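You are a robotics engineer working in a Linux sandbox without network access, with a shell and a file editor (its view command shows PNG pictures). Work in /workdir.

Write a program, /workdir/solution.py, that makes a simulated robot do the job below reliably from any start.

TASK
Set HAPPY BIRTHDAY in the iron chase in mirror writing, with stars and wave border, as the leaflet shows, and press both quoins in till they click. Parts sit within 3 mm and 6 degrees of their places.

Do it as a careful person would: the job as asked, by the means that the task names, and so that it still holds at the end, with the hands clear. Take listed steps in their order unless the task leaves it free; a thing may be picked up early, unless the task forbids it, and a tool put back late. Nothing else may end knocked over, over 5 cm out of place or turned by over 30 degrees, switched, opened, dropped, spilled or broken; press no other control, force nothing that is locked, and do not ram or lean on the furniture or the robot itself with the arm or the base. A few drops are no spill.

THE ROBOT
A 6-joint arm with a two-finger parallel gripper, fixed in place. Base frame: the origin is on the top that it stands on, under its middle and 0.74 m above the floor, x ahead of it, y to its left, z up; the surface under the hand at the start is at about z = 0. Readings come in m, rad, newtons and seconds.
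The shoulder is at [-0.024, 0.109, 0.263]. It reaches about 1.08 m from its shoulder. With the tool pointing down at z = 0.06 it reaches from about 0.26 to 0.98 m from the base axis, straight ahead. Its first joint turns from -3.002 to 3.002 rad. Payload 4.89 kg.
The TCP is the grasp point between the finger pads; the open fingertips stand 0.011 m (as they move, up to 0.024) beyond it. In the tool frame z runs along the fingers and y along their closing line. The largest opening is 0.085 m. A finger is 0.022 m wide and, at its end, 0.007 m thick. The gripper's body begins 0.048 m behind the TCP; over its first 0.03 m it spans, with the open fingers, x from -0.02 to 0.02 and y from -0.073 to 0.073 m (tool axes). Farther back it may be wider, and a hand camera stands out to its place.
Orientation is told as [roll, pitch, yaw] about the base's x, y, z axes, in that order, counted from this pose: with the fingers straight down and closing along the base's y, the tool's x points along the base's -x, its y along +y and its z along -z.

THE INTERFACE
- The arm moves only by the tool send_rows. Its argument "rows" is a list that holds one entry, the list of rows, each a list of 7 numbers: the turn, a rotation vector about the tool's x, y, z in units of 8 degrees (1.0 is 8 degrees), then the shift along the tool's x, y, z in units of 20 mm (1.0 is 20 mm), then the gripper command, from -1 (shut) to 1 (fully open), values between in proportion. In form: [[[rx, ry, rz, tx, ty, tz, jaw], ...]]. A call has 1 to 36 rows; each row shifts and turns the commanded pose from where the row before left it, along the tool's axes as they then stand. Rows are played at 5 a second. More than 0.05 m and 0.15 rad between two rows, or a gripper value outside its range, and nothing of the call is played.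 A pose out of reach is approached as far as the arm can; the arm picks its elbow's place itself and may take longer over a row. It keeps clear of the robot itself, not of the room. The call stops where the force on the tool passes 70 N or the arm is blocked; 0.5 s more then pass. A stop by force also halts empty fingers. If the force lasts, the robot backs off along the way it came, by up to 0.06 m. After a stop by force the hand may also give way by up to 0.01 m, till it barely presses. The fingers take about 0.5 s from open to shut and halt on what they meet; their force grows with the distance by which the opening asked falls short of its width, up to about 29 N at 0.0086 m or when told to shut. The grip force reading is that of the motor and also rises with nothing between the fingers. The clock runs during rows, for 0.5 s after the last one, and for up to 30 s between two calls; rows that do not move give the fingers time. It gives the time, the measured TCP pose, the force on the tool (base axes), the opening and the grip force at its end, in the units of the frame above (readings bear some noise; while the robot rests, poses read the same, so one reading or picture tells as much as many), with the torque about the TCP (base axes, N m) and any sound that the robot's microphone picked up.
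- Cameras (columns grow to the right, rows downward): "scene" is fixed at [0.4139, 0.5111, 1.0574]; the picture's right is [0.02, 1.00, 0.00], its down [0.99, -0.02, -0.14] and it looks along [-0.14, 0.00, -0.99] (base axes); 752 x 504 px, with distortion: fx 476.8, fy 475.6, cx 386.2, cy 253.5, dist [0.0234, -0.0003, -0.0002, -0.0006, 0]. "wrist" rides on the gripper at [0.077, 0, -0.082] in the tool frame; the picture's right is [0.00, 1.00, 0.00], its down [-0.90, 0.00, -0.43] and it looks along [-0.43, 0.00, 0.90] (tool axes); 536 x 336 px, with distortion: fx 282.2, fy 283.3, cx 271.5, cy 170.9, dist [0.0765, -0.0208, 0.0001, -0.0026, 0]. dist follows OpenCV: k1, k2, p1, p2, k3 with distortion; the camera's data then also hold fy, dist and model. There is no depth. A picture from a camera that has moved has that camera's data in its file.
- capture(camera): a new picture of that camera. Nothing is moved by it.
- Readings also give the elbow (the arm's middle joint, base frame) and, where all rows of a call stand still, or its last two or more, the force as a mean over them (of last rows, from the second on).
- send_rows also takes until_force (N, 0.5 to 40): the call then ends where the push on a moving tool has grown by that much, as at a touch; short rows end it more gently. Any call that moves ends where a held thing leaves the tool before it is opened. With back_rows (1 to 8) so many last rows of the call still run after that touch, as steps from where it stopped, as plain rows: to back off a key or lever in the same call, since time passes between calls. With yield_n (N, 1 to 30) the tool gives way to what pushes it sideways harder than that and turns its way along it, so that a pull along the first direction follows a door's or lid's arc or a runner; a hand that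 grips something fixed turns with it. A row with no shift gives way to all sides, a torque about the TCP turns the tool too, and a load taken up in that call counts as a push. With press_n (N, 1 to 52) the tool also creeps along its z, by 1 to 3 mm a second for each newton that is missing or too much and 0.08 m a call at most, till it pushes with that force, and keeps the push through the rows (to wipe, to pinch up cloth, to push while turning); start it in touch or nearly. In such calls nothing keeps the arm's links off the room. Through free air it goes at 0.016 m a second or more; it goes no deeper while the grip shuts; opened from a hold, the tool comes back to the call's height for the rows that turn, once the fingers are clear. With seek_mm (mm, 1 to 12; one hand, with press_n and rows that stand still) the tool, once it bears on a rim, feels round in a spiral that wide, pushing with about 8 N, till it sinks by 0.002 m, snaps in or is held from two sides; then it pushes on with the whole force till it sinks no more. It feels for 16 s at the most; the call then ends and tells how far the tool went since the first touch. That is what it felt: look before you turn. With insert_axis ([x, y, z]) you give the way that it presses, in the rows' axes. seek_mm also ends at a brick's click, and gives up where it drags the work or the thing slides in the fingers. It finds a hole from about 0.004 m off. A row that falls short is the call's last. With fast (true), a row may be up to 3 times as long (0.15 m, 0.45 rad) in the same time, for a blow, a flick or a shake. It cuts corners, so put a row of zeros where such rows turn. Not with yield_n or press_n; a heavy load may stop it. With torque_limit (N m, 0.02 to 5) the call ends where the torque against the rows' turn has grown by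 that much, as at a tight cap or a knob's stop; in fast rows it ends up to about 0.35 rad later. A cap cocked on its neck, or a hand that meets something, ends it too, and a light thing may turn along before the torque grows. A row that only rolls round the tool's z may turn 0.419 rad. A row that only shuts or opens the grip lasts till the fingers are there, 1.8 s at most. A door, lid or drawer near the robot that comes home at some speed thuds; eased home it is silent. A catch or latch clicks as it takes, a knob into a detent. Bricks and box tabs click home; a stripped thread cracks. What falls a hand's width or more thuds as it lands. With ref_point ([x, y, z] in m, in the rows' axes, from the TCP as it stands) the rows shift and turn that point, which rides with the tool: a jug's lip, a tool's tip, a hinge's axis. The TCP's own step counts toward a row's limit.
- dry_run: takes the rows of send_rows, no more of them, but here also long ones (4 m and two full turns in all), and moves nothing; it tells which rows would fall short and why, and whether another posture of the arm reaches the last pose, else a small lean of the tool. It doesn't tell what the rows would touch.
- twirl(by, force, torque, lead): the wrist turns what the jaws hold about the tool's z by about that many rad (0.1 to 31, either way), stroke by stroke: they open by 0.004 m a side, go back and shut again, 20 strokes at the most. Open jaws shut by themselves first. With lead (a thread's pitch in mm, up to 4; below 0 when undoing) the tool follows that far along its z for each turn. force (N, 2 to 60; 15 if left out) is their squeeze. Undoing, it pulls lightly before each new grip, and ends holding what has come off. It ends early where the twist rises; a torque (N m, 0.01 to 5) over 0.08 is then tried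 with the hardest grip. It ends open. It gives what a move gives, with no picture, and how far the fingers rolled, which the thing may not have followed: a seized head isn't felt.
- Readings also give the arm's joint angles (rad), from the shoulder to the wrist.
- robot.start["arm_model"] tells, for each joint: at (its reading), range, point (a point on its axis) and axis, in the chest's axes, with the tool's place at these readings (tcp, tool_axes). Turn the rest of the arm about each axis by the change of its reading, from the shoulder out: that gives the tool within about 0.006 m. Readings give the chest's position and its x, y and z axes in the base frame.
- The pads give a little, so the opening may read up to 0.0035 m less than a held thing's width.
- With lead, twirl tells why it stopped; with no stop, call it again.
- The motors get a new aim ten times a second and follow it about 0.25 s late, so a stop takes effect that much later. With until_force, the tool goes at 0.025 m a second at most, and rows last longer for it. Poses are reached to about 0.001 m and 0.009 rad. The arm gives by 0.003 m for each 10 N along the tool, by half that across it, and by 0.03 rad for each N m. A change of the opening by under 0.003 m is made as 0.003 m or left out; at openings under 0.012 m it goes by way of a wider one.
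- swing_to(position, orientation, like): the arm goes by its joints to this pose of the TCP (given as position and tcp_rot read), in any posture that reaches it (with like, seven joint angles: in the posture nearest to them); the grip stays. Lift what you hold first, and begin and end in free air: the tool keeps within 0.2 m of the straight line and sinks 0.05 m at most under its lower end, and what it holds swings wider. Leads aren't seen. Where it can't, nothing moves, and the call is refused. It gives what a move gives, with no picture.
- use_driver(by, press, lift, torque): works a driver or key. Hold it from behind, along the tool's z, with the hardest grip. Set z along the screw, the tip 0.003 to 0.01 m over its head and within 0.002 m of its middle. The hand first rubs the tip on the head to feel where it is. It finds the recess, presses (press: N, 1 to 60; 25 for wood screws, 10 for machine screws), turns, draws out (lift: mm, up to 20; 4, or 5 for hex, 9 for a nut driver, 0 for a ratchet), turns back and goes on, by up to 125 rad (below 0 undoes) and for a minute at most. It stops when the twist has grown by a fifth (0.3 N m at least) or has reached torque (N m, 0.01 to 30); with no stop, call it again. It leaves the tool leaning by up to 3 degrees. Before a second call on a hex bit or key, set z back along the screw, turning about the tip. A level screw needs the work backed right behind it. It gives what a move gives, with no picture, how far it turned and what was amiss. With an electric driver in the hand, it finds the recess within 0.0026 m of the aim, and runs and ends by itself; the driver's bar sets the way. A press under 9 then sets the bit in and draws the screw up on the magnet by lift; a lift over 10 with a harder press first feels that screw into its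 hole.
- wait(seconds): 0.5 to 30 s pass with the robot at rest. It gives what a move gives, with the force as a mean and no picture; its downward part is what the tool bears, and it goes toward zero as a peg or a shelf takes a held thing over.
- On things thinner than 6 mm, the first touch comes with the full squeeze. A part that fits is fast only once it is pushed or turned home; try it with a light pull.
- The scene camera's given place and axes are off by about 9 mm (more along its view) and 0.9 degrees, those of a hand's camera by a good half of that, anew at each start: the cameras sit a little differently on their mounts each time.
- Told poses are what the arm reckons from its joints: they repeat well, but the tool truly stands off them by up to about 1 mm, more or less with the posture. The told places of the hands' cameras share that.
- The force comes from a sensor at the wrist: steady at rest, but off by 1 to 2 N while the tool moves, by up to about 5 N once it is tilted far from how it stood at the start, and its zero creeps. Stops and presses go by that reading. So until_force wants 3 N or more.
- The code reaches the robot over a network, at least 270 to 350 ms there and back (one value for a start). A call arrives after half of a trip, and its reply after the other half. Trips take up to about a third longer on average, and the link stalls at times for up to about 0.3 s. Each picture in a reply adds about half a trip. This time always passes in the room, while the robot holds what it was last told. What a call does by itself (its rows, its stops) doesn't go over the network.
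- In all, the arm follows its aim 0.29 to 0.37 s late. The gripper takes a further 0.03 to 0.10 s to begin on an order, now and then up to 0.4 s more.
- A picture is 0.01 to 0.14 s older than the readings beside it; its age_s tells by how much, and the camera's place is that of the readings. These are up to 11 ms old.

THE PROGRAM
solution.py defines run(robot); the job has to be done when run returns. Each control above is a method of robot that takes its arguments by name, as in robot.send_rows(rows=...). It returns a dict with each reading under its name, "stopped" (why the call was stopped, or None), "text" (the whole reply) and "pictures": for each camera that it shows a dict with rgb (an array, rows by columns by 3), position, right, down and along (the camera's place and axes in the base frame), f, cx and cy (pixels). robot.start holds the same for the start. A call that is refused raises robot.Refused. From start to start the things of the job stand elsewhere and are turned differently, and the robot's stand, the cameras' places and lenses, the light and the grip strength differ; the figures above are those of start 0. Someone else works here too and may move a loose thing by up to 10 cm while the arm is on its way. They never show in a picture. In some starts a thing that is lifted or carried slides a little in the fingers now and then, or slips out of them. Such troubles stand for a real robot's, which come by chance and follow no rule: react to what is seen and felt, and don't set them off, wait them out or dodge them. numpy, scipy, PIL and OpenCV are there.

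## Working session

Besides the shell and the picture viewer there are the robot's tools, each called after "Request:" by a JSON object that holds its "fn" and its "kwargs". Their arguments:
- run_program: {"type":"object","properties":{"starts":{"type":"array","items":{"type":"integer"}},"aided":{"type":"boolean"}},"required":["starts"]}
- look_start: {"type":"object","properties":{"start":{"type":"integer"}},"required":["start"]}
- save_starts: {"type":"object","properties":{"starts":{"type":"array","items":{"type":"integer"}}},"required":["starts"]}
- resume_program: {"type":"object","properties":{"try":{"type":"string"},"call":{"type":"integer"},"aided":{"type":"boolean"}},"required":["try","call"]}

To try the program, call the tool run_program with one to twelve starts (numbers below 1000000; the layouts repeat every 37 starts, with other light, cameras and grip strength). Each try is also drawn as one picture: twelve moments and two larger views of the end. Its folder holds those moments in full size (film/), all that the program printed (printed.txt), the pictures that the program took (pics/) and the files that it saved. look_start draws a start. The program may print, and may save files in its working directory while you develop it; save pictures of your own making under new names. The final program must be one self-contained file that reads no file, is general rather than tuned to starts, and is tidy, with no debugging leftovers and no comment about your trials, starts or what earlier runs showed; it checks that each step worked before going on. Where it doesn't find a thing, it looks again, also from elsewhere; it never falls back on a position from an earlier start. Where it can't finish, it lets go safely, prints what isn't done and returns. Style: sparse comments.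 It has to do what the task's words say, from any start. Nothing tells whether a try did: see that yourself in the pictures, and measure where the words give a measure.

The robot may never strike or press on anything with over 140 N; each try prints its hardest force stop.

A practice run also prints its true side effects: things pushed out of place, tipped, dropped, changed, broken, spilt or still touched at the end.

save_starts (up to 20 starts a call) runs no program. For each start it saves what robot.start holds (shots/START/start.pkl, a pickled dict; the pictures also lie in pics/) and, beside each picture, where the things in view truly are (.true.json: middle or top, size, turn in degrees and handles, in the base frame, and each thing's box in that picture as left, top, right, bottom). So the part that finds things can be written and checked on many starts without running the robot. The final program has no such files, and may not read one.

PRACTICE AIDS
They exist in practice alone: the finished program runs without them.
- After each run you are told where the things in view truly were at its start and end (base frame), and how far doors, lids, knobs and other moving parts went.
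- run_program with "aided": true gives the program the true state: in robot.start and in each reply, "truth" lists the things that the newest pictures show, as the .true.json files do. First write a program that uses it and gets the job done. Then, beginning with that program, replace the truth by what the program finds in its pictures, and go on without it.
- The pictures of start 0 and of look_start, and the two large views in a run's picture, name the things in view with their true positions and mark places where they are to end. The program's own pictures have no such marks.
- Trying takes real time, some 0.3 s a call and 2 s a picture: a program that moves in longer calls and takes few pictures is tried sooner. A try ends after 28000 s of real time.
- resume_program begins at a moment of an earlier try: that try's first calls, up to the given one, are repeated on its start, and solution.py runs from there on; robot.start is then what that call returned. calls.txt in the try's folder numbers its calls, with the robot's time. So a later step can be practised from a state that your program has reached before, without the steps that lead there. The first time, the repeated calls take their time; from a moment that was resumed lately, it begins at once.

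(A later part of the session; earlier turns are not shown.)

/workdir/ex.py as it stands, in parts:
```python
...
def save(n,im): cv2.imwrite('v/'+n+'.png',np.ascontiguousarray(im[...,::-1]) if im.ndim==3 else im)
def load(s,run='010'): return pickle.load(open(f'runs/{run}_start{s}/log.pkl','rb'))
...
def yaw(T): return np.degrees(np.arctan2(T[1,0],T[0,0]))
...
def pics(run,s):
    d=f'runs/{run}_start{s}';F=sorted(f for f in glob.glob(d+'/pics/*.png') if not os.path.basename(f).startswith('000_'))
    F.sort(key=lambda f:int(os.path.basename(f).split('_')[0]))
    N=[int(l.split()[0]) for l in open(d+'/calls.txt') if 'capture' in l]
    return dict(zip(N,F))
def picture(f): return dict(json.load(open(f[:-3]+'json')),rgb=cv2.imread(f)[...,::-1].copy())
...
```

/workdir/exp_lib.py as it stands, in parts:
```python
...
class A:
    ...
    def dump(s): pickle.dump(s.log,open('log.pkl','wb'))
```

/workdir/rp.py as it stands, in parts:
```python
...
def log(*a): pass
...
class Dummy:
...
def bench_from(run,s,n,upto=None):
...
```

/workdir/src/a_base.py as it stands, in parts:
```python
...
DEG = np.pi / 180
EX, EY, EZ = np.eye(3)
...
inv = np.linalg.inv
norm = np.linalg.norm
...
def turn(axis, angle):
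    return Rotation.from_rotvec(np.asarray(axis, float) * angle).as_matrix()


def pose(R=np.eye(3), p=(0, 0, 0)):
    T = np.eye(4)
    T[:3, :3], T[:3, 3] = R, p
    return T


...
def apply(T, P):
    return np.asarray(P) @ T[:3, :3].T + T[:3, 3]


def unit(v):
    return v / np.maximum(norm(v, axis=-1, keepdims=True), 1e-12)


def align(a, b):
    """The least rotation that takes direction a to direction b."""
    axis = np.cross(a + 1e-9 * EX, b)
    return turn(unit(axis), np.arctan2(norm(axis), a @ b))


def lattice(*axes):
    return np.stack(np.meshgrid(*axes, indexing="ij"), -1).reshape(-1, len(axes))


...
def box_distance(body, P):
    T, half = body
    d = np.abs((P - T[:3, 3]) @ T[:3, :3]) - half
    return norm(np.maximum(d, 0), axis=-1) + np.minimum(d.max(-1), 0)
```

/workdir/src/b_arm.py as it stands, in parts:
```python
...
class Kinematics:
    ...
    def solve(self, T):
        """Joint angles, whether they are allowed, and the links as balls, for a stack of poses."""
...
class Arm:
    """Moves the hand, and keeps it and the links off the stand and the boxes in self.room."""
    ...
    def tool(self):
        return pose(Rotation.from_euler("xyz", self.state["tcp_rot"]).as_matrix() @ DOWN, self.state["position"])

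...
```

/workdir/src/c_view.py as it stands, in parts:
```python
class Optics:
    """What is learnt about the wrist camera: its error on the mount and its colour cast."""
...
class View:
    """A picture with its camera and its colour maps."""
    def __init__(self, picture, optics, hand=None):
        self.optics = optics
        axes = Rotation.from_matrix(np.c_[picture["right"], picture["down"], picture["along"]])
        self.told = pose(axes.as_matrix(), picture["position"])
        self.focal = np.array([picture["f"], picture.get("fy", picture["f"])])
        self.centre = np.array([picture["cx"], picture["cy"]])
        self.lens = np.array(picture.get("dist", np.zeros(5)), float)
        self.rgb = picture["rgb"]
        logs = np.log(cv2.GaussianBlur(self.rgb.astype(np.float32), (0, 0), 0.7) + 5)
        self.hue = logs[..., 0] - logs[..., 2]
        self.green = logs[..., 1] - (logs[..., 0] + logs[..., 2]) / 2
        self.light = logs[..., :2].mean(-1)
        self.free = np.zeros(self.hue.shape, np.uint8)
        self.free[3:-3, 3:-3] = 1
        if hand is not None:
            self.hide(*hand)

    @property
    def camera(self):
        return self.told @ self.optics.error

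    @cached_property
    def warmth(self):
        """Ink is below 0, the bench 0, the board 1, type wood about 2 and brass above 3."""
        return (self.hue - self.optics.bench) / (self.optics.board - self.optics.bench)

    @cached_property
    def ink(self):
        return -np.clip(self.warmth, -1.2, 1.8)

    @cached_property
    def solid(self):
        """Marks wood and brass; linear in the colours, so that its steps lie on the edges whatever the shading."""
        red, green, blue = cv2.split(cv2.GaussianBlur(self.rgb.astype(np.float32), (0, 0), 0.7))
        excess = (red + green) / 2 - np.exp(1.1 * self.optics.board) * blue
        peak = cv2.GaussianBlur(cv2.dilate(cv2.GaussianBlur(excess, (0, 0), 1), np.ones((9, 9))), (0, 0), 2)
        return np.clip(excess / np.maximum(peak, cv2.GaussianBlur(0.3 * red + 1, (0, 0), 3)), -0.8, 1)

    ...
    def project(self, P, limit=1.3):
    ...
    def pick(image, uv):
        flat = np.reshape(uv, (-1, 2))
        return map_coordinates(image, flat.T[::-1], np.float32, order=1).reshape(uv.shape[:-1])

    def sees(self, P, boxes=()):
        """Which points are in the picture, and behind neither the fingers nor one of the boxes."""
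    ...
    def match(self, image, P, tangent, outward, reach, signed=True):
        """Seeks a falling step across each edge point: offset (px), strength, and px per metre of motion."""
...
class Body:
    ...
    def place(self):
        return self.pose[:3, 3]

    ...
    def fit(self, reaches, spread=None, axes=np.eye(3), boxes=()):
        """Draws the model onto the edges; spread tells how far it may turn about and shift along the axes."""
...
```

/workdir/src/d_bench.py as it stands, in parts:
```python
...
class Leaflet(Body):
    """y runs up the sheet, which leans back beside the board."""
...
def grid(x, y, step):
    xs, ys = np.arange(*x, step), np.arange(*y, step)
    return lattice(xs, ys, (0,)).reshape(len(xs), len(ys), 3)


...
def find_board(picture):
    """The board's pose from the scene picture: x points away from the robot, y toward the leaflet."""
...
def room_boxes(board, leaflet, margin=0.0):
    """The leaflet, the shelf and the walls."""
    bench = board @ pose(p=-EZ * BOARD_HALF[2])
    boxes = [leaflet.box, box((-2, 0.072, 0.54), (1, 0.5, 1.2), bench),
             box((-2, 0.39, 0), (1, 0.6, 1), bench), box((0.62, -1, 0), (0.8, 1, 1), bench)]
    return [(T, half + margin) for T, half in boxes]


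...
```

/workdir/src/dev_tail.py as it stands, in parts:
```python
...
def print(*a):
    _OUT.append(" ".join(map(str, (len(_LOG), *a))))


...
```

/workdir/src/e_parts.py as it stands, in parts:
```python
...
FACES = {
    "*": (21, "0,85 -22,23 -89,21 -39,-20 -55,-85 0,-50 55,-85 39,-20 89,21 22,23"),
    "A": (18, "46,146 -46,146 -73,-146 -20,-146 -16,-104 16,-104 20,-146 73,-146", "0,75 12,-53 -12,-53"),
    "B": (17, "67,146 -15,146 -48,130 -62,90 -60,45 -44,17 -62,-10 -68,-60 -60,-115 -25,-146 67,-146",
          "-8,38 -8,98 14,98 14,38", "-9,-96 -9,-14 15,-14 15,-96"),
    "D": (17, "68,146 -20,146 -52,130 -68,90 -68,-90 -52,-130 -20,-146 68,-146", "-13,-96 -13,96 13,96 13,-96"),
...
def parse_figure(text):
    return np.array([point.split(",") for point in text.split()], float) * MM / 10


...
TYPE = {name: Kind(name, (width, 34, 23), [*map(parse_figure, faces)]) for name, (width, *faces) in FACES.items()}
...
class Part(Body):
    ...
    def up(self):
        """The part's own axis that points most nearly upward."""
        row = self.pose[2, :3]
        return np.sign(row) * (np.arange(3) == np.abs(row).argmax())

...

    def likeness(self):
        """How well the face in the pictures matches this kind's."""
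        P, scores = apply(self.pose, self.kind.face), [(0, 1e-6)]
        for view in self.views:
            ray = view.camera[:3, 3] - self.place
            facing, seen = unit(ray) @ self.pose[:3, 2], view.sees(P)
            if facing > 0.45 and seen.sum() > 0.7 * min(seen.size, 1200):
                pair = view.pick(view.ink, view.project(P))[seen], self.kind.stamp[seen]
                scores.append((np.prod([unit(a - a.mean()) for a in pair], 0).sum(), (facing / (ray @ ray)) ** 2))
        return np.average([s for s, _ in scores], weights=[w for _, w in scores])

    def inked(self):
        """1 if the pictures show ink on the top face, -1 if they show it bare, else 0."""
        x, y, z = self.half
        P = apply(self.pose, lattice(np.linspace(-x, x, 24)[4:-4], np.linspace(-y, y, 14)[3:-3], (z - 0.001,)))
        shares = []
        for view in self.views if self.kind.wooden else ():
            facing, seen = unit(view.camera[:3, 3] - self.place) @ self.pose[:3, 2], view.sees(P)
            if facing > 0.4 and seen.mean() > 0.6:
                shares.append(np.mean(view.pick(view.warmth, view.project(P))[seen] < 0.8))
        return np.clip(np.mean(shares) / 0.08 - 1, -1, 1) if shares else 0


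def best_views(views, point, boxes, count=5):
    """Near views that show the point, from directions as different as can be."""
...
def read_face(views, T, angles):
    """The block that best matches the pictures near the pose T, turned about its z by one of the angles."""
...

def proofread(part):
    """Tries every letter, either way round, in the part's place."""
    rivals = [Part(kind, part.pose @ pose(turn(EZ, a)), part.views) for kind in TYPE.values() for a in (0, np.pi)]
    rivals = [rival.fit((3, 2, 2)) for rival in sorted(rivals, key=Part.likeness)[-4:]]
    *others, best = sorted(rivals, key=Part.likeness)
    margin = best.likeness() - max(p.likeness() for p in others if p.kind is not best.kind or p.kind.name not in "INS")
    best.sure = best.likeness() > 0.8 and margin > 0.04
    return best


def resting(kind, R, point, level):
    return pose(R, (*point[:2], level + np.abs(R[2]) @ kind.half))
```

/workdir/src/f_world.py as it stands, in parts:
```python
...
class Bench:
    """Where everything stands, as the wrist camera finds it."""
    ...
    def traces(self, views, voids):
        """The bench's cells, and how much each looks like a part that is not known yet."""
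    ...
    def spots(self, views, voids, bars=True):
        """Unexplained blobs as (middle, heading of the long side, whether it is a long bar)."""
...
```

View /workdir/v/a.png

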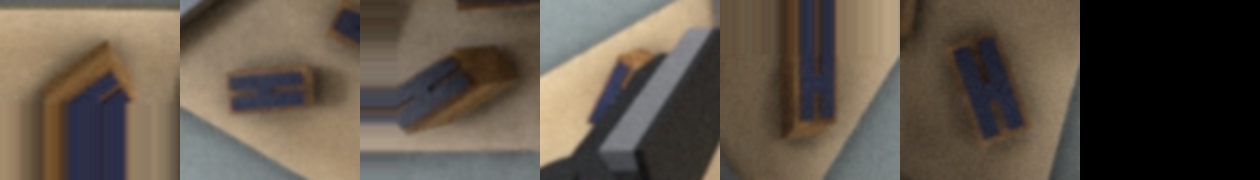

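```bash
cd /workdir; cat > t9.py <<'EOF'
exec(open('/workdir/rp.py').read())
b=bench_from('013',2,420,47)
q=np.array([0.144,-0.666,0.02])
print([(k,np.round(apply(inv(b.board.pose),v.camera[:3,3]+v.camera[:3,2]*(v.camera[2,3]-.01)/-v.camera[2,2])[:2]*1e3).tolist(),round(v.camera[2,3],2)) for k,v in b.all.items() if k<82 or k>377])
for rng in ((0,47),(378,414)):
    V=[v for k,v in b.all.items() if rng[0]<k<=rng[1]]
    P,tr=b.traces(V,[]);print([ (np.round(apply(inv(b.board.pose),s[0])*1e3)).tolist() for s in b.spots(V,[],False)])
    save('tr%d'%rng[0],cv2.resize(np.clip(tr*255,0,255).astype(np.uint8).T,None,fx=2,fy=2,interpolation=0))
EOF
export OMP_NUM_THREADS=1; python3 t9.py 2>&1 | grep -v Trying
```

```text
[(3, [350.0, -249.0], np.float64(0.27)), (5, [171.0, -249.0], np.float64(0.27)), (7, [-8.0, -247.0], np.float64(0.26)), (9, [-185.0, -248.0], np.float64(0.26)), (11, [-182.0, -78.0], np.float64(0.26)), (13, [-1.0, -76.0], np.float64(0.27)), (15, [178.0, -77.0], np.float64(0.27)), (17, [355.0, -79.0], np.float64(0.27)), (19, [364.0, 96.0], np.float64(0.27)), (21, [185.0, 97.0], np.float64(0.27)), (23, [6.0, 99.0], np.float64(0.26)), (25, [-173.0, 100.0], np.float64(0.26)), (27, [-353.0, 101.0], np.float64(0.26)), (29, [420.0, -145.0], np.float64(0.27)), (31, [-7.0, -105.0], np.float64(0.23)), (33, [-2.0, -101.0], np.float64(0.3)), (35, [5.0, -107.0], np.float64(0.23)), (37, [-5.0, -113.0], np.float64(0.29)), (39, [151.0, -117.0], np.float64(0.21)), (41, [143.0, 53.0], np.float64(0.21)), (43, [165.0, 62.0], np.float64(0.15)), (45, [136.0, 53.0], np.float64(0.18)), (47, [148.0, 53.0], np.float64(0.2)), (49, [142.0, 78.0], np.float64(0.15)), (51, [-137.0, 74.0], np.float64(0.21)), (53, [-145.0, 77.0], np.float64(0.2)), (55, [-139.0, 99.0], np.float64(0.15)), (57, [-165.0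, 87.0], np.float64(0.15)), (59, [-136.0, 80.0], np.float64(0.19)), (61, [-172.0, 137.0], np.float64(0.21)), (63, [-173.0, 137.0], np.float64(0.2)), (65, [-170.0, 157.0], np.float64(0.15)), (67, [-165.0, 142.0], np.float64(0.21)), (69, [-184.0, 140.0], np.float64(0.18)), (71, [-213.0, -166.0], np.float64(0.2)), (73, [-219.0, -180.0], np.float64(0.14)), (75, [-215.0, -165.0], np.float64(0.2)), (77, [-372.0, -16.0], np.float64(0.21)), (79, [-382.0, -29.0], np.float64(0.15)), (81, [-385.0, -13.0], np.float64(0.19)), (380, [-360.0, -242.0], np.float64(0.26)), (382, [-181.0, -243.0], np.float64(0.27)), (384, [-3.0, -243.0], np.float64(0.26)), (386, [176.0, -244.0], np.float64(0.26)), (388, [355.0, -245.0], np.float64(0.26)), (390, [356.0, -64.0], np.float64(0.26)), (392, [174.0, -68.0], np.float64(0.26)), (394, [-6.0, -69.0], np.float64(0.26)), (396, [-185.0, -68.0], np.float64(0.26)), (398, [-364.0, -65.0], np.float64(0.26)), (400, [-364.0, 106.0], np.float64(0.26)), (402, [-186.0, 103.0], np.float64(0.26)), (404, [5.0, 99.0], np.float64(0.26)), (406, [185.0, 98.0], np.float64(0.26)), (408, [362.0, 96.0], np.float64(0.26)), (410, [-115.0, 159.0], np.float64(0.27)), (412, [420.0, 34.0], np.float64(0.27)), (414, [153.0, -119.0], np.float64(0.21)), (417, [355.0, -252.0], np.float64(0.27)), (419, [185.0, -252.0], np.float64(0.27))]
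[[-177.0, 140.0, 12.0], [177.0, 112.0, 16.0], [-218.0, -172.0, 6.0], [-382.0, -22.0, 9.0], [350.0, -42.0, 15.0], [368.0, 27.0, 11.0], [145.0, 57.0, 16.0], [323.0, 108.0, 16.0], [179.0, -72.0, 16.0], [-329.0, 18.0, 15.0], [222.0, -19.0, 16.0], [156.0, -115.0, 16.0], [-144.0, 73.0, 15.0], [280.0, -84.0, 16.0], [163.0, -19.0, 16.0], [-163.0, -18.0, 15.0], [-35.0, 44.0, 16.0], [-354.0, 78.0, 15.0], [55.0, 42.0, 16.0], [-157.0, -85.0, 15.0], [-155.0, -134.0, 15.0], [19.0, 43.0, 16.0], [-266.0, -9.0, 15.0], [-69.0, 45.0, 15.0], [-7.0, 43.0, 16.0]]
[[178.0, 113.0, 16.0], [-177.0, 141.0, 12.0], [278.0, -85.0, 16.0], [-357.0, 75.0, 15.0], [163.0, -19.0, 16.0], [-53.0, 46.0, 16.0], [-177.0, 5.0, 15.0], [-165.0, -88.0, 15.0], [222.0, -18.0, 16.0], [29.0, 44.0, 16.0], [-85.0, -131.0, 26.0], [20.0, -158.0, 26.0], [11.0, -152.0, 26.0], [158.0, -116.0, 16.0], [-6.0, -144.0, 26.0]]
```

```bash
cd /workdir; cat > t9.py <<'EOF'
exec(open('/workdir/rp.py').read())
b=bench_from('013',27,77,47)
q=apply(b.board.pose,[-.1575,.1088,.016]);print(q)
V=[(k,v) for k,v in b.all.items() if v.sees(q[None])[0]]
mont_=[cv2.resize(cv2.getRectSubPix(v.rgb,(60,60),tuple(map(float,v.project(q)))),None,fx=3,fy=3) for k,v in V]
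while len(mont_)%7: mont_.append(mont_[0]*0)
st=[cv2.resize(np.dstack([TYPE[n].stamp*255]*3).astype(np.uint8),(180,180)) for n in 'HNABRPD']
save('a',np.vstack([np.hstack(mont_[i:i+7]) for i in range(0,len(mont_),7)]+[np.hstack(st)]))
V=best_views(b.views,q,[]);print(len(V),[k for k,v in b.all.items() if v in V])
p=read_face(V,resting(TYPE['I'],np.eye(3),q,.009),np.arange(0,360,6)*DEG);print(p.kind.name,p.sure,p.likeness())
for n in 'HN':
  for a in (0,np.pi):
    r=Part(TYPE[n],p.pose@pose(turn(EZ,a)),V).fit((3,2,2));print(n,r.likeness(),r.edges,[round(Part(r.kind,r.pose,[v]).likeness(),2) for v in V],r.place)
EOF
export OMP_NUM_THREADS=1; python3 t9.py 2>&1 | grep -v Trying; python3 -c "
import json,glob
for f in glob.glob('/workdir/shots/27/pics/*.true.json'):
    d=json.load(open(f))
    for t in (d if isinstance(d,list) else d.get('things',d)): print(t) if 'letter h' in str(t) or 'letter n' in str(t) else 0
"
```

```text
[ 0.419 -0.354  0.02 ]
2 [25, 41]
E False 0.3495137382985565
H 0.25852453630377387 0.031088791482947763 [np.float64(0.26), np.float64(0.0)] [ 0.434 -0.335  0.019]
H 0.24059727715213736 0.031189456514779414 [np.float64(0.24), np.float64(0.0)] [ 0.434 -0.335  0.019]
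N 0.3119339635447822 0.030222152065193457 [np.float64(0.31), np.float64(0.0)] [ 0.434 -0.335  0.019]
N 0.283914714191776 0.030155028789217716 [np.float64(0.28), np.float64(0.0)] [ 0.434 -0.335  0.019]
{'name': 'letter h block', 'centre': [0.419, -0.353, 0.021], 'size': [0.018, 0.034, 0.023], 'yaw': 122.0, 'tilt': 0, 'foot_top_z': [0.009, 0.032], 'box': [332, 160, 356, 189]}
{'name': 'letter h block', 'centre': [0.153, -0.663, 0.017], 'size': [0.018, 0.034, 0.023], 'yaw': -81.0, 'tilt': 21, 'foot_top_z': [0.0, 0.034]}
{'name': 'letter h block', 'centre': [0.419, -0.353, 0.021], 'size': [0.018, 0.034, 0.023], 'yaw': 122.0, 'tilt': 0, 'foot_top_z': [0.009, 0.032], 'box': [252, 263, 267, 285]}
{'name': 'letter h block', 'centre': [0.153, -0.663, 0.017], 'size': [0.018, 0.034, 0.023], 'yaw': -81.0, 'tilt': 21, 'foot_top_z': [0.0, 0.034], 'box': [400, 443, 416, 478]}
```

View /workdir/v/a.png

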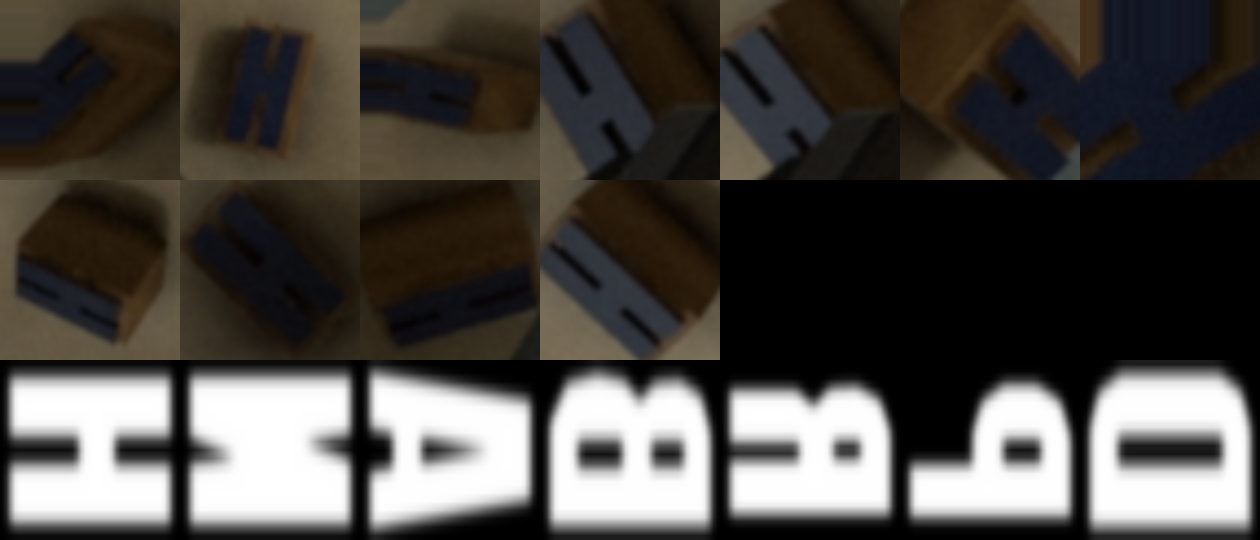

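```bash
cd /workdir; cat > t10.py <<'EOF'
exec(open('/workdir/rp.py').read())
import re
data=[]
for s in (0,2,4,5,25,27,31,34):
    L=[l for l in open(f'runs/013_start{s}/out.txt') if ' part <' in l];n=int(L[0].split()[0]);L=[l for l in L if int(l.split()[0])==n]
    b=bench_from('013',s,n,47)
    for l in L:
        m=re.match(r'\d+ part <(\S+) .*> \[(.*)\] \[(.*)\]',l);name=m[1];p=np.array(m[2].split(),float)/1e3;up=np.array(m[3].split(),float)
        if name not in TYPE or up[2]<999: continue
        if s==27 and name=='N' and p[0]<0:name='H'
        q=apply(b.board.pose,p)
        V=best_views(list(b.all.values()),q,[],8)
        if not V: continue
        part=read_face(V[:5],pose(p=q),np.arange(0,360,6)*DEG)
        R=part.pose[:3,:3];T=pose(align(R[:,2],EZ)@R,np.r_[part.place[:2],q[2]])
        crops=[]
        best=max((Part(TYPE[name],T@pose(turn(EZ,a)),V) for a in (0,np.pi)),key=Part.likeness);best.flat=True;best.fit((3,2,2))
        data.append((s,name,best.pose,[k for k,v in b.all.items() if v in V],b.optics))
    print(s,len(data),flush=True)
pickle.dump(data,open('letters.pkl','wb'))
EOF
export OMP_NUM_THREADS=1; time python3 t10.py
```

```text
0 17
2 32
4 48
5 65
25 80
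27 95
31 111
34 128
real	4m2.648s
user	3m59.254s
sys	0m1.683s
```

```bash
cd /workdir; cat > t11.py <<'EOF'
exec(open('/workdir/rp.py').read())
data=pickle.load(open('letters.pkl','rb'))
st=pickle.load(open('shots/0/start.pkl','rb'));mount=Bench(Arm(Dummy(st))).mount
from scipy.ndimage import gaussian_filter
rows=[];PP={}
for s,name,T,ks,o in data:
    P=PP.setdefault(s,pics('013',s))
    for k in ks:
        p=picture(P[k]);v=View(p,o,(View(p,o).told@inv(mount),.085))
        ray=v.camera[:3,3]-T[:3,3];facing=unit(ray)@T[:3,2]
        if facing<.45: continue
        part=Part(TYPE[name],T,[v]).fit((2,1.5),[1e-4]*3+[5e-4,5e-4,1e-5])
        G=grid((-.016,.0161),(-.02,.0201),.0004)+EZ*.0115
        W=apply(part.pose,G)
        if v.sees(apply(part.pose,TYPE[name].face)).mean()<.95: continue
        uv=v.project(W);rgb=cv2.GaussianBlur(v.rgb.astype(np.float32),(0,0),.7)
        rows.append(dict(s=s,name=name,k=k,d=norm(ray),facing=facing,rgb=np.dstack([v.pick(rgb[...,c],uv) for c in range(3)]),bench=o.bench,board=o.board))
pickle.dump(rows,open('faces.pkl','wb'));print(len(rows))
H=[r for r in rows if r['name'] in 'HN'][::2][:60]
ims=[np.clip(r['rgb']*110/r['rgb'].mean(),0,255).astype(np.uint8) for r in H]
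while len(ims)%12: ims.append(ims[0]*0)
save('a',np.vstack([np.hstack(ims[i:i+12]) for i in range(0,len(ims),12)]))
EOF
export OMP_NUM_THREADS=1; time python3 t11.py
```

```text
505
real	0m29.567s
user	0m28.287s
sys	0m1.080s
```

View /workdir/v/a.png

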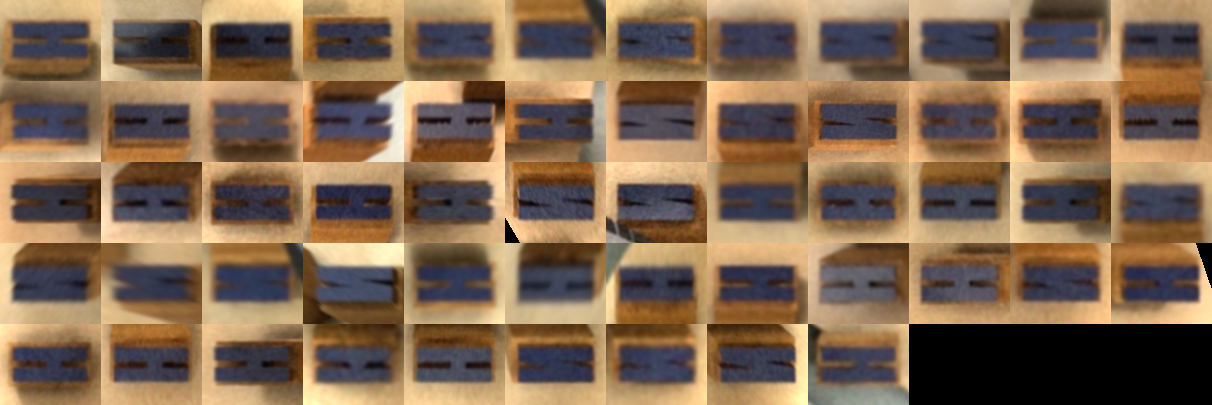

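```bash
cd /workdir; cat > t12.py <<'EOF'
exec(open('/workdir/rp.py').read())
rows=pickle.load(open('faces.pkl','rb'))
G=grid((-.016,.0161),(-.02,.0201),.0004)
def stamp(name,flip,sig):
    fine=np.zeros((G.shape[0]*4,G.shape[1]*4),np.float32)
    F=[parse_figure(f)*(-1 if flip else 1) for f in FACES[name][1:]]
    cv2.fillPoly(fine,[((f-G[0,0,:2])/.0001+1.5)[:,::-1].round().astype(np.int32) for f in F],1)
    return cv2.resize(cv2.GaussianBlur(fine,(0,0),sig/.0001),None,None,.25,.25,cv2.INTER_AREA)
from functools import lru_cache
stamp=lru_cache(None)(stamp)
def maps(r):
    R,Gc,B=np.moveaxis(r['rgb'],-1,0);hue=np.log(R+5)-np.log(B+5);w=(hue-r['bench'])/(r['board']-r['bench'])
    out={'hue':-np.clip(w,-1.2,1.8)}
    for k in (.6,1,1.4,2):
        out['lin%.1f'%k]=B-R*np.exp(-(r['bench']+k*(r['board']-r['bench'])))
    return out
def score(im,name,flip,sig,inset):
    w=FACES[name][0]/2000;m=(np.abs(G[...,0])<w-inset)&(np.abs(G[...,1])<.017-inset)
    t=unit(stamp(name,flip,sig)[m]-stamp(name,flip,sig)[m].mean());best=-1
    for dx in (-1,0,1):
        for dy in (-1,0,1):
            a=np.roll(im,(dx,dy),(0,1))[m];best=max(best,unit(a-a.mean())@t)
    return best
rival={'H':'NABR','N':'HBR','A':'HRN','B':'RDESH','R':'BHAPN','D':'BH','P':'RB','E':'BS','S':'BEN'}
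for mp in ('hue','lin0.6','lin1.0','lin1.4','lin2.0'):
  for blur,inset in ((0,.0007),(1.1,.0007),(1.1,.0016)):
    res=[]
    for r in rows:
        if r['name'] not in 'HN':continue
        im=maps(r)[mp];sig=.0006 if not blur else round(np.hypot(.0002,blur*r['d']/282),4)
        own=score(im,r['name'],0,sig,inset);flip=score(im,r['name'],1,sig,inset)
        oth=max(score(im,n,f,sig,inset) for n in rival[r['name']] for f in (0,1))
        res.append((r['name']=='H',r['d'],own,own-oth,own-flip))
    A=np.array(res);h=A[:,0]>0
    print(mp,blur,inset,'own',np.percentile(A[:,2],[2,50]),'H',np.percentile(A[h,3],[0,5,50]),'N',np.percentile(A[~h,3],[0,5,50]),'flip',np.percentile(A[h,4],[0,5,50]),flush=True)
EOF
export OMP_NUM_THREADS=1; time python3 t12.py
```

```text
hue 0 0.0007 own [0.745 0.945] H [-0.196 -0.133  0.053] N [0.029 0.035 0.059] flip [-0.005  0.001  0.031]
hue 1.1 0.0007 own [0.766 0.966] H [-0.188 -0.127  0.061] N [0.031 0.035 0.054] flip [-0.005  0.001  0.031]
hue 1.1 0.0016 own [0.608 0.962] H [-0.321 -0.229  0.089] N [0.021 0.037 0.082] flip [-0.009  0.003  0.05 ]
lin0.6 0 0.0007 own [0.793 0.956] H [-0.124 -0.071  0.047] N [0.034 0.041 0.059] flip [0.006 0.015 0.03 ]
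lin0.6 1.1 0.0007 own [0.839 0.971] H [-0.112 -0.068  0.054] N [0.034 0.038 0.051] flip [0.005 0.016 0.03 ]
lin0.6 1.1 0.0016 own [0.74  0.963] H [-0.193 -0.097  0.084] N [0.032 0.04  0.073] flip [0.01  0.028 0.051]
lin1.0 0 0.0007 own [0.802 0.947] H [-0.118 -0.032  0.07 ] N [0.03  0.04  0.062] flip [0.011 0.023 0.035]
lin1.0 1.1 0.0007 own [0.823 0.959] H [-0.124 -0.028  0.075] N [0.031 0.033 0.054] flip [0.011 0.023 0.033]
lin1.0 1.1 0.0016 own [0.786 0.958] H [-0.12  -0.033  0.104] N [0.036 0.044 0.077] flip [0.02  0.038 0.056]
lin1.4 0 0.0007 own [0.704 0.917] H [-0.109  0.013  0.088] N [0.019 0.027 0.053] flip [0.007 0.029 0.037]
lin1.4 1.1 0.0007 own [0.713 0.933] H [-0.112  0.013  0.091] N [0.014 0.018 0.048] flip [0.007 0.027 0.036]
lin1.4 1.1 0.0016 own [0.766 0.944] H [-0.123  0.024  0.118] N [0.016 0.039 0.076] flip [0.021 0.042 0.06 ]
lin2.0 0 0.0007 own [0.575 0.854] H [-0.085  0.051  0.105] N [-0.005  0.006  0.042] flip [0.002 0.017 0.042]
lin2.0 1.1 0.0007 own [0.589 0.862] H [-0.088  0.056  0.111] N [-0.021 -0.011  0.033] flip [0.003 0.016 0.042]
lin2.0 1.1 0.0016 own [0.693 0.909] H [-0.099  0.079  0.141] N [-0.014  0.004  0.058] flip [0.002 0.033 0.065]
real	0m10.653s
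user	0m10.378s
sys	0m0.161s
```

```bash
cd /workdir; python3 - <<'EOF'
s=open('t12.py').read()
s=s[:s.index("for mp in")].replace("    return out","""    for k in (.8,1,1.2,1.5):
        l=B-R*np.exp(-(r['bench']+k*(r['board']-r['bench'])));out['clip%.1f'%k]=np.maximum(l,0)
    return out""")
s+='''
for mp in ('clip0.8','clip1.0','clip1.2','clip1.5'):
  for blur,inset in ((0,.0007),(0,.0016),(1.1,.0016)):
    res=[]
    for r in rows:
        if r['name'] not in 'HN':continue
        im=maps(r)[mp];sig=.0006 if not blur else round(np.hypot(.0002,blur*r['d']/282),4)
        own=score(im,r['name'],0,sig,inset);flip=score(im,r['name'],1,sig,inset)
        oth=max(score(im,n,f,sig,inset) for n in rival[r['name']] for f in (0,1))
        res.append((r['name']=='H',r['d'],own,own-oth,own-flip))
    A=np.array(res);h=A[:,0]>0
    print(mp,blur,inset,'own',np.percentile(A[:,2],[2,50]),'H',np.percentile(A[h,3],[0,5,50]),'N',np.percentile(A[~h,3],[0,5,50]),'flip',np.percentile(A[h,4],[0,5,50]),flush=True)
R=[r for r in rows if r['name'] in 'HN'];o=np.argsort(A[:,3])[:8]
print([(R[k]['s'],R[k]['name'],round(R[k]['d'],2),round(R[k]['facing'],2),round(A[k,3],2)) for k in o])
save('a',cv2.resize(np.hstack([np.clip(R[k]['rgb']*110/R[k]['rgb'].mean(),0,255).astype(np.uint8) for k in o]),None,fx=1.5,fy=1.5))
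'''
open('t13.py','w').write(s)
EOF
export OMP_NUM_THREADS=1; time python3 t13.py
```

```text
clip0.8 0 0.0007 own [0.786 0.919] H [-0.113 -0.024  0.063] N [0.014 0.018 0.03 ] flip [0.013 0.028 0.039]
clip0.8 0 0.0016 own [0.712 0.908] H [-0.173 -0.049  0.082] N [0.016 0.029 0.056] flip [0.02  0.042 0.059]
clip0.8 1.1 0.0016 own [0.771 0.943] H [-0.151 -0.034  0.1  ] N [0.034 0.047 0.072] flip [0.019 0.04  0.058]
clip1.0 0 0.0007 own [0.802 0.933] H [-0.12  -0.01   0.069] N [0.016 0.022 0.038] flip [0.015 0.028 0.04 ]
clip1.0 0 0.0016 own [0.757 0.921] H [-0.134 -0.026  0.093] N [0.013 0.036 0.063] flip [0.023 0.041 0.06 ]
clip1.0 1.1 0.0016 own [0.784 0.949] H [-0.122 -0.012  0.107] N [0.033 0.047 0.071] flip [0.023 0.041 0.059]
clip1.2 0 0.0007 own [0.75  0.934] H [-0.122  0.007  0.075] N [0.008 0.016 0.043] flip [0.015 0.028 0.04 ]
clip1.2 0 0.0016 own [0.731 0.924] H [-0.125  0.005  0.104] N [0.011 0.028 0.068] flip [0.027 0.043 0.061]
clip1.2 1.1 0.0016 own [0.78  0.948] H [-0.126  0.016  0.113] N [0.029 0.039 0.073] flip [0.025 0.041 0.06 ]
clip1.5 0 0.0007 own [0.664 0.911] H [-0.111  0.033  0.088] N [0.006 0.014 0.046] flip [0.007 0.026 0.04 ]
clip1.5 0 0.0016 own [0.715 0.919] H [-0.121  0.036  0.116] N [-0.009  0.018  0.068] flip [0.02  0.043 0.063]
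clip1.5 1.1 0.0016 own [0.76  0.939] H [-0.12   0.041  0.124] N [0.005 0.033 0.071] flip [0.021 0.041 0.061]
[(34, 'H', np.float64(0.26), np.float64(0.46), np.float64(-0.12)), (27, 'H', np.float64(0.24), np.float64(0.57), np.float64(-0.0)), (4, 'N', np.float64(0.2), np.float64(0.63), np.float64(0.01)), (2, 'H', np.float64(0.19), np.float64(0.71), np.float64(0.01)), (0, 'N', np.float64(0.19), np.float64(0.61), np.float64(0.02)), (0, 'H', np.float64(0.13), np.float64(0.9), np.float64(0.03)), (31, 'N', np.float64(0.22), np.float64(0.8), np.float64(0.03)), (34, 'N', np.float64(0.24), np.float64(0.7), np.float64(0.03))]
real	0m8.073s
user	0m7.951s
sys	0m0.113s
```

View /workdir/v/a.png

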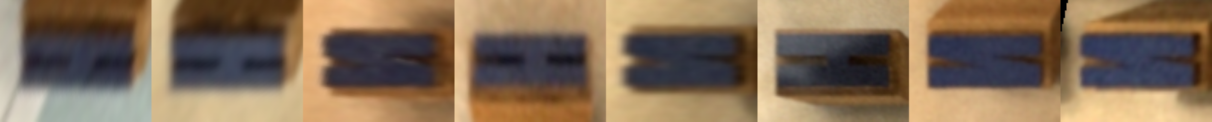

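```bash
cd /workdir; python3 - <<'EOF'
import re
p='src/c_view.py';s=open(p).read()
s=s.replace('''        self.rgb = picture["rgb"]
        logs = np.log(cv2.GaussianBlur(self.rgb.astype(np.float32), (0, 0), 0.7) + 5)
''','''        self.rgb = picture["rgb"]
        logs = np.log(self.smoothed() + 5)
''')
s=s.replace('''    @property
    def camera(self):''','''    def smoothed(self):
        return cv2.GaussianBlur(self.rgb.astype(np.float32), (0, 0), 0.7)

    @property
    def camera(self):''')
s=s.replace('''    @cached_property
    def solid(self):''','''    @cached_property
    def lettering(self):
        """Marks ink in such a way that a letter's slits show, whether they are lit or in deep shadow."""
        red, _, blue = cv2.split(self.smoothed())
        return blue - red * np.exp(0.3 * self.optics.bench - 1.3 * self.optics.board)

    @cached_property
    def solid(self):''')
s=s.replace("cv2.split(cv2.GaussianBlur(self.rgb.astype(np.float32), (0, 0), 0.7))","cv2.split(self.smoothed())")
open(p,'w').write(s)
p='src/e_parts.py';s=open(p).read()
old=s[s.index("    def likeness(self):"):s.index("    def inked(self):")]
new='''    def likeness(self, name="ink", region=np.s_[:, :]):
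        """How well the face in the pictures' map of that name matches this kind's."""
        P, scores = apply(self.pose, self.kind.face[region]), [(0, 1e-6)]
        for view in self.views:
            ray = view.camera[:3, 3] - self.place
            facing, seen = unit(ray) @ self.pose[:3, 2], view.sees(P)
            if facing > 0.45 and seen.sum() > 0.7 * min(seen.size, 1200):
                pair = view.pick(getattr(view, name), view.project(P))[seen], self.kind.stamp[region][seen]
                scores.append((np.prod([unit(a - a.mean()) for a in pair], 0).sum(), (facing / norm(ray)) ** 4))
        return np.average([s for s, _ in scores], weights=[w for _, w in scores])

    def fine_likeness(self):
        return self.likeness("lettering", np.s_[1:-1, 1:-1])

'''
s=s.replace(old,new)
old=s[s.index("def proofread(part):"):]
new='''def proofread(part):
    """Tries every letter, either way round, in the part's place."""
    rivals = [Part(kind, part.pose @ pose(turn(EZ, a)), part.views) for kind in TYPE.values() for a in (0, np.pi)]
    rivals = [rival.fit((3, 2, 2)) for rival in sorted(rivals, key=Part.fine_likeness)[-5:]]
    *others, best = sorted(rivals, key=Part.fine_likeness)
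    others = [other.fine_likeness() for other in others if other.kind is not best.kind or other.kind.name not in "INS"]
    best.sure = best.likeness() > 0.75 and best.fine_likeness() > max(max(others) + 0.03, 0.8)
    return best


'''
s=s.replace(old,new)
open(p,'w').write(s)
EOF
cat > t14.py <<'EOF'
exec(open('/workdir/rp.py').read())
data=pickle.load(open('letters.pkl','rb'))
st=pickle.load(open('shots/0/start.pkl','rb'));mount=Bench(Arm(Dummy(st))).mount
from collections import Counter
C=Counter();PP={}
for s,name,T,ks,o in data:
    P=PP.setdefault(s,pics('013',s));V=[]
    for k in ks:
        p=picture(P[k]);V.append(View(p,o,(View(p,o).told@inv(mount),.085)))
    far=[v for v in V if norm(v.camera[:3,3]-T[:3,3])>.215]
    for tag,W in [('all',V[:5]),('far',far[:5])]+[('one',[v]) for v in V[:3] if unit(v.camera[:3,3]-T[:3,3])[2]>.7]:
        if not W: continue
        r=proofread(Part(TYPE[name],T,W));ok=r.kind.name==name and (name in 'INS' or r.pose[:3,0]@T[:3,0]>0)
        C[tag,bool(ok),bool(r.sure)]+=1
        if not ok or (tag=='all' and not r.sure): print(s,name,tag,len(W),r.kind.name,r.sure,round(r.likeness(),2),round(r.fine_likeness(),2),[(round(norm(v.camera[:3,3]-T[:3,3]),2),round(unit(v.camera[:3,3]-T[:3,3])[2],2)) for v in W][:1])
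print(sorted(C.items()))
EOF
export OMP_NUM_THREADS=1; time python3 t14.py | sed 's/np.float64//g'
```

```text
0 I all 2 P False 0.37 0.49 [((0.25), (0.96))]
0 I far 2 P False 0.37 0.49 [((0.25), (0.96))]
0 I one 1 P False 0.37 0.48 [((0.25), (0.96))]
0 I one 1 Y False 0.0 0.0 [((0.28), (0.74))]
0 H all 5 H False 0.91 0.78 [((0.19), (0.95))]
0 H one 1 P False 0.66 0.72 [((0.13), (0.9))]
0 B all 5 B False 0.91 0.88 [((0.24), (0.97))]
0 B one 1 R False 0.94 0.9 [((0.18), (1.0))]
2 R one 1 Y False 0.0 0.0 [((0.3), (0.81))]
2 H one 1 N True 0.9 0.86 [((0.19), (0.71))]
2 T one 1 Y False 0.0 0.0 [((0.31), (0.79))]
5 * far 1 Y False 0.0 0.0 [((0.34), (0.34))]
5 R one 1 B False 0.87 0.83 [((0.3), (0.81))]
25 H all 5 H False 0.9 0.88 [((0.25), (0.98))]
25 R one 1 H False 0.87 0.81 [((0.31), (0.78))]
27 H one 1 S False 0.7 0.59 [((0.34), (0.77))]
[(('all', False, False), 1), (('all', True, False), 3), (('all', True, True), 124), (('far', False, False), 2), (('far', True, False), 1), (('far', True, True), 123), (('one', False, False), 9), (('one', False, True), 1), (('one', True, False), 3), (('one', True, True), 305)]
real	1m58.034s
user	1m57.103s
sys	0m0.852s
```

View /workdir/runs/013_start15/film.png

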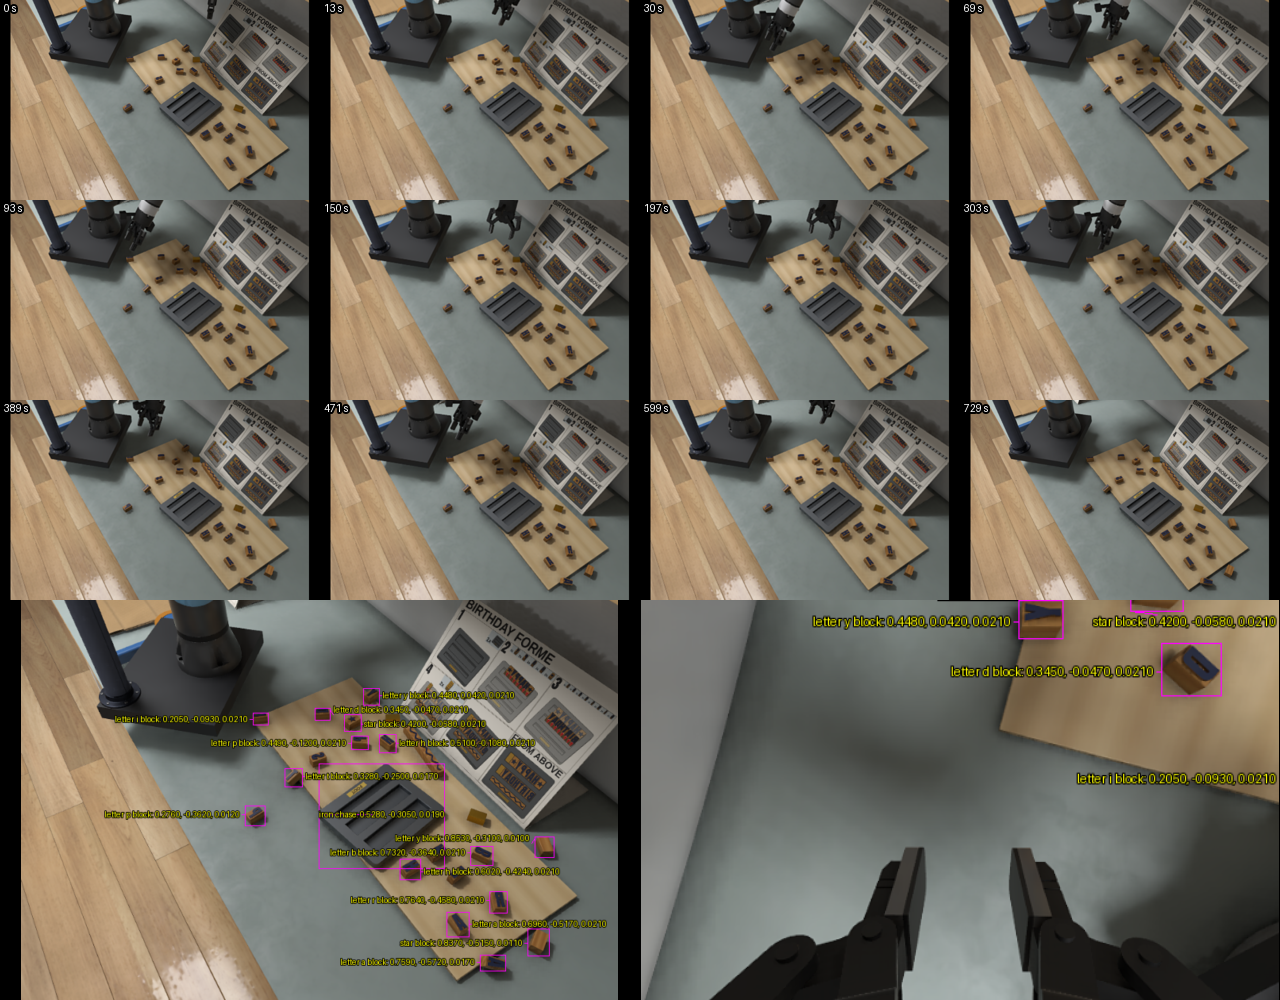

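```bash
cd /workdir; cat t8.py; cat > t15.py <<'EOF'
exec(open('/workdir/rp.py').read())
ims=[]
for s in range(37):
    st=pickle.load(open(f'shots/{s}/start.pkl','rb'));arm=Arm(Dummy(st));B=find_board(st['pictures']['scene'])
    bench=B@pose(p=-EZ*.0045)
    o=apply(inv(bench),arm.model.origin)
    _,_,links=arm.model.solve(arm.tool[None]);sh=room_boxes(B,Leaflet(B))[1]
    print(s,'origin',(o[:2]*1e3).round(),'yaw',round(yaw(B)),'start shelf gap',round(1e3*(box_distance(sh,links[0])-arm.model.RADII).min()),'hand',(apply(inv(bench),arm.tool[:3,3])*1e3).round(),np.round(st['joint angles'],2)[[0,1,3]])
    if s in (15,2,6,22):
        v=View(st['pictures']['scene'],Optics());im=v.rgb.copy()
        for z,c in ((.54,(255,0,0)),):
            for u in v.project(apply(bench,lattice(np.arange(-1.2,.7,.1),(.072,),(z,))),3): cv2.circle(im,tuple(u.astype(int)),2,c,-1)
        ims.append(im)
save('a',np.vstack([np.hstack(ims[:2]),np.hstack(ims[2:])]))
EOF
export OMP_NUM_THREADS=1; time python3 t15.py
```

```text
exec(open('/workdir/t_plan2.py').read().split("if __name__")[0])
for s in(6,25,2):
  arm,b,pl=world(s);room=arm.room;print(s,apply(inv(b.board.pose),arm.model.origin))
  for x in np.arange(-.42,.4,.06):
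    p=apply(b.board.pose,(x,.162,.028));T=np.array([pose(b.board.pose[:3,:3]@turn(EZ,a)@DOWN,p) for a in(0,np.pi)]);o=[]
    for k in(0,1):arm.room=room[k:k+1];o.append(arm.clearance(T,.03,floor=-1).max())
    print(round(x,2),(np.array(o)*1e3).round(),end='; ')
  print()
0 origin [-510. -358.] yaw 44 start shelf gap 195 hand [ -30. -276.  283.] [0.66 0.03 1.97]
1 origin [-519. -307.] yaw 44 start shelf gap -1 hand [-288.  158.  229.] [1.62 0.17 1.97]
2 origin [-504. -196.] yaw -90 start shelf gap 31 hand [ 28. -70. 327.] [-1.59  0.13  1.74]
3 origin [-564. -250.] yaw -90 start shelf gap 34 hand [-185.  -12.  289.] [-1.31 -0.08  2.06]
4 origin [-509. -336.] yaw 46 start shelf gap -1 hand [-155.   23.  354.] [1.33 0.01 1.79]
5 origin [-563. -226.] yaw -44 start shelf gap 66 hand [-111. -303.  306.] [-1.23 -0.07  2.  ]
6 origin [-534. -262.] yaw -90 start shelf gap -3 hand [-213.   27.  265.] [-1.16 -0.09  2.14]
7 origin [-547. -286.] yaw -44 start shelf gap 116 hand [ -50. -109.  275.] [-0.68  0.13  1.88]
8 origin [-576. -256.] yaw -90 start shelf gap 133 hand [ -17. -354.  344.] [-1.98  0.17  1.65]
9 origin [-531. -357.] yaw 46 start shelf gap 190 hand [ -70. -262.  306.] [ 0.72 -0.04  1.97]
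10 origin [-522. -349.] yaw 46 start shelf gap 37 hand [-306.  -15.  298.] [ 1.45 -0.22  2.15]
11 origin [-525. -257.] yaw -44 start shelf gap 95 hand [   2. -157.  275.] [-0.83  0.15  1.86]
12 origin [-512. -276.] yaw 2 start shelf gap 99 hand [-118. -213.  271.] [-0.15 -0.18  2.2 ]
13 origin [-410. -255.] yaw -44 start shelf gap 27 hand [-197.   -5.  312.] [-0.33 -0.44  2.25]
14 origin [-497. -349.] yaw 46 start shelf gap 88 hand [ 33. -66. 284.] [1.07 0.29 1.66]
15 origin [-530. -168.] yaw -46 start shelf gap -3 hand [-240.  220.  230.] [-0.15  0.09  2.06]
16 origin [-501. -367.] yaw 44 start shelf gap 201 hand [ -33. -241.  326.] [ 0.75 -0.02  1.9 ]
17 origin [-531. -349.] yaw 46 start shelf gap 181 hand [  39. -208.  336.] [0.82 0.22 1.61]
18 origin [-576. -220.] yaw -90 start shelf gap 187 hand [ 187. -423.  329.] [-2.    0.74  0.85]
19 origin [-496. -318.] yaw 0 start shelf gap 181 hand [  83. -320.  276.] [-0.24  0.25  1.74]
20 origin [-495. -307.] yaw 2 start shelf gap 74 hand [-201.  -51.  268.] [ 0.4  -0.21  2.22]
21 origin [-584. -218.] yaw -88 start shelf gap -16 hand [-131.   48.  254.] [-1.26  0.15  1.92]
22 origin [-558. -238.] yaw -90 start shelf gap 217 hand [ 195. -485.  272.] [-2.06  0.76  0.96]
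23 origin [-564. -262.] yaw -90 start shelf gap 136 hand [ -41. -357.  281.] [-2.    0.13  1.86]
24 origin [-533. -258.] yaw -46 start shelf gap 104 hand [ -20. -269.  341.] [-1.09  0.04  1.8 ]
25 origin [-535. -344.] yaw 46 start shelf gap 173 hand [ -33. -159.  276.] [0.9  0.15 1.86]
26 origin [-382. -294.] yaw 0 start shelf gap 128 hand [  82. -162.  284.] [-0.    0.02  1.98]
27 origin [-510. -238.] yaw -90 start shelf gap 0 hand [-49.  22. 308.] [-1.31  0.1   1.82]
28 origin [-528. -256.] yaw -90 start shelf gap -1 hand [-466.   67.  229.] [-0.61 -0.34  2.42]
29 origin [-503. -307.] yaw 44 start shelf gap 15 hand [-13.   7. 335.] [1.11 0.21 1.63]
30 origin [-538. -261.] yaw -44 start shelf gap 91 hand [-147. -141.  353.] [-0.8  -0.23  2.01]
31 origin [-522. -340.] yaw 46 start shelf gap 15 hand [-324.    7.  268.] [ 1.51 -0.18  2.2 ]
32 origin [-570. -256.] yaw -90 start shelf gap -7 hand [-129.   30.  270.] [-1.25  0.13  1.89]
33 origin [-520. -244.] yaw -44 start shelf gap -2 hand [-335.  227.  230.] [0.16 0.14 2.  ]
34 origin [-570. -244.] yaw -90 start shelf gap 204 hand [ 196. -425.  274.] [-1.97  0.75  0.98]
35 origin [-520. -306.] yaw 0 start shelf gap -2 hand [-350.   80.  230.] [ 0.83 -0.07  2.22]
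36 origin [-497. -388.] yaw 44 start shelf gap 100 hand [-142.  -77.  329.] [ 1.2  -0.05  1.93]
real	0m39.176s
user	0m38.549s
sys	0m0.536s
```

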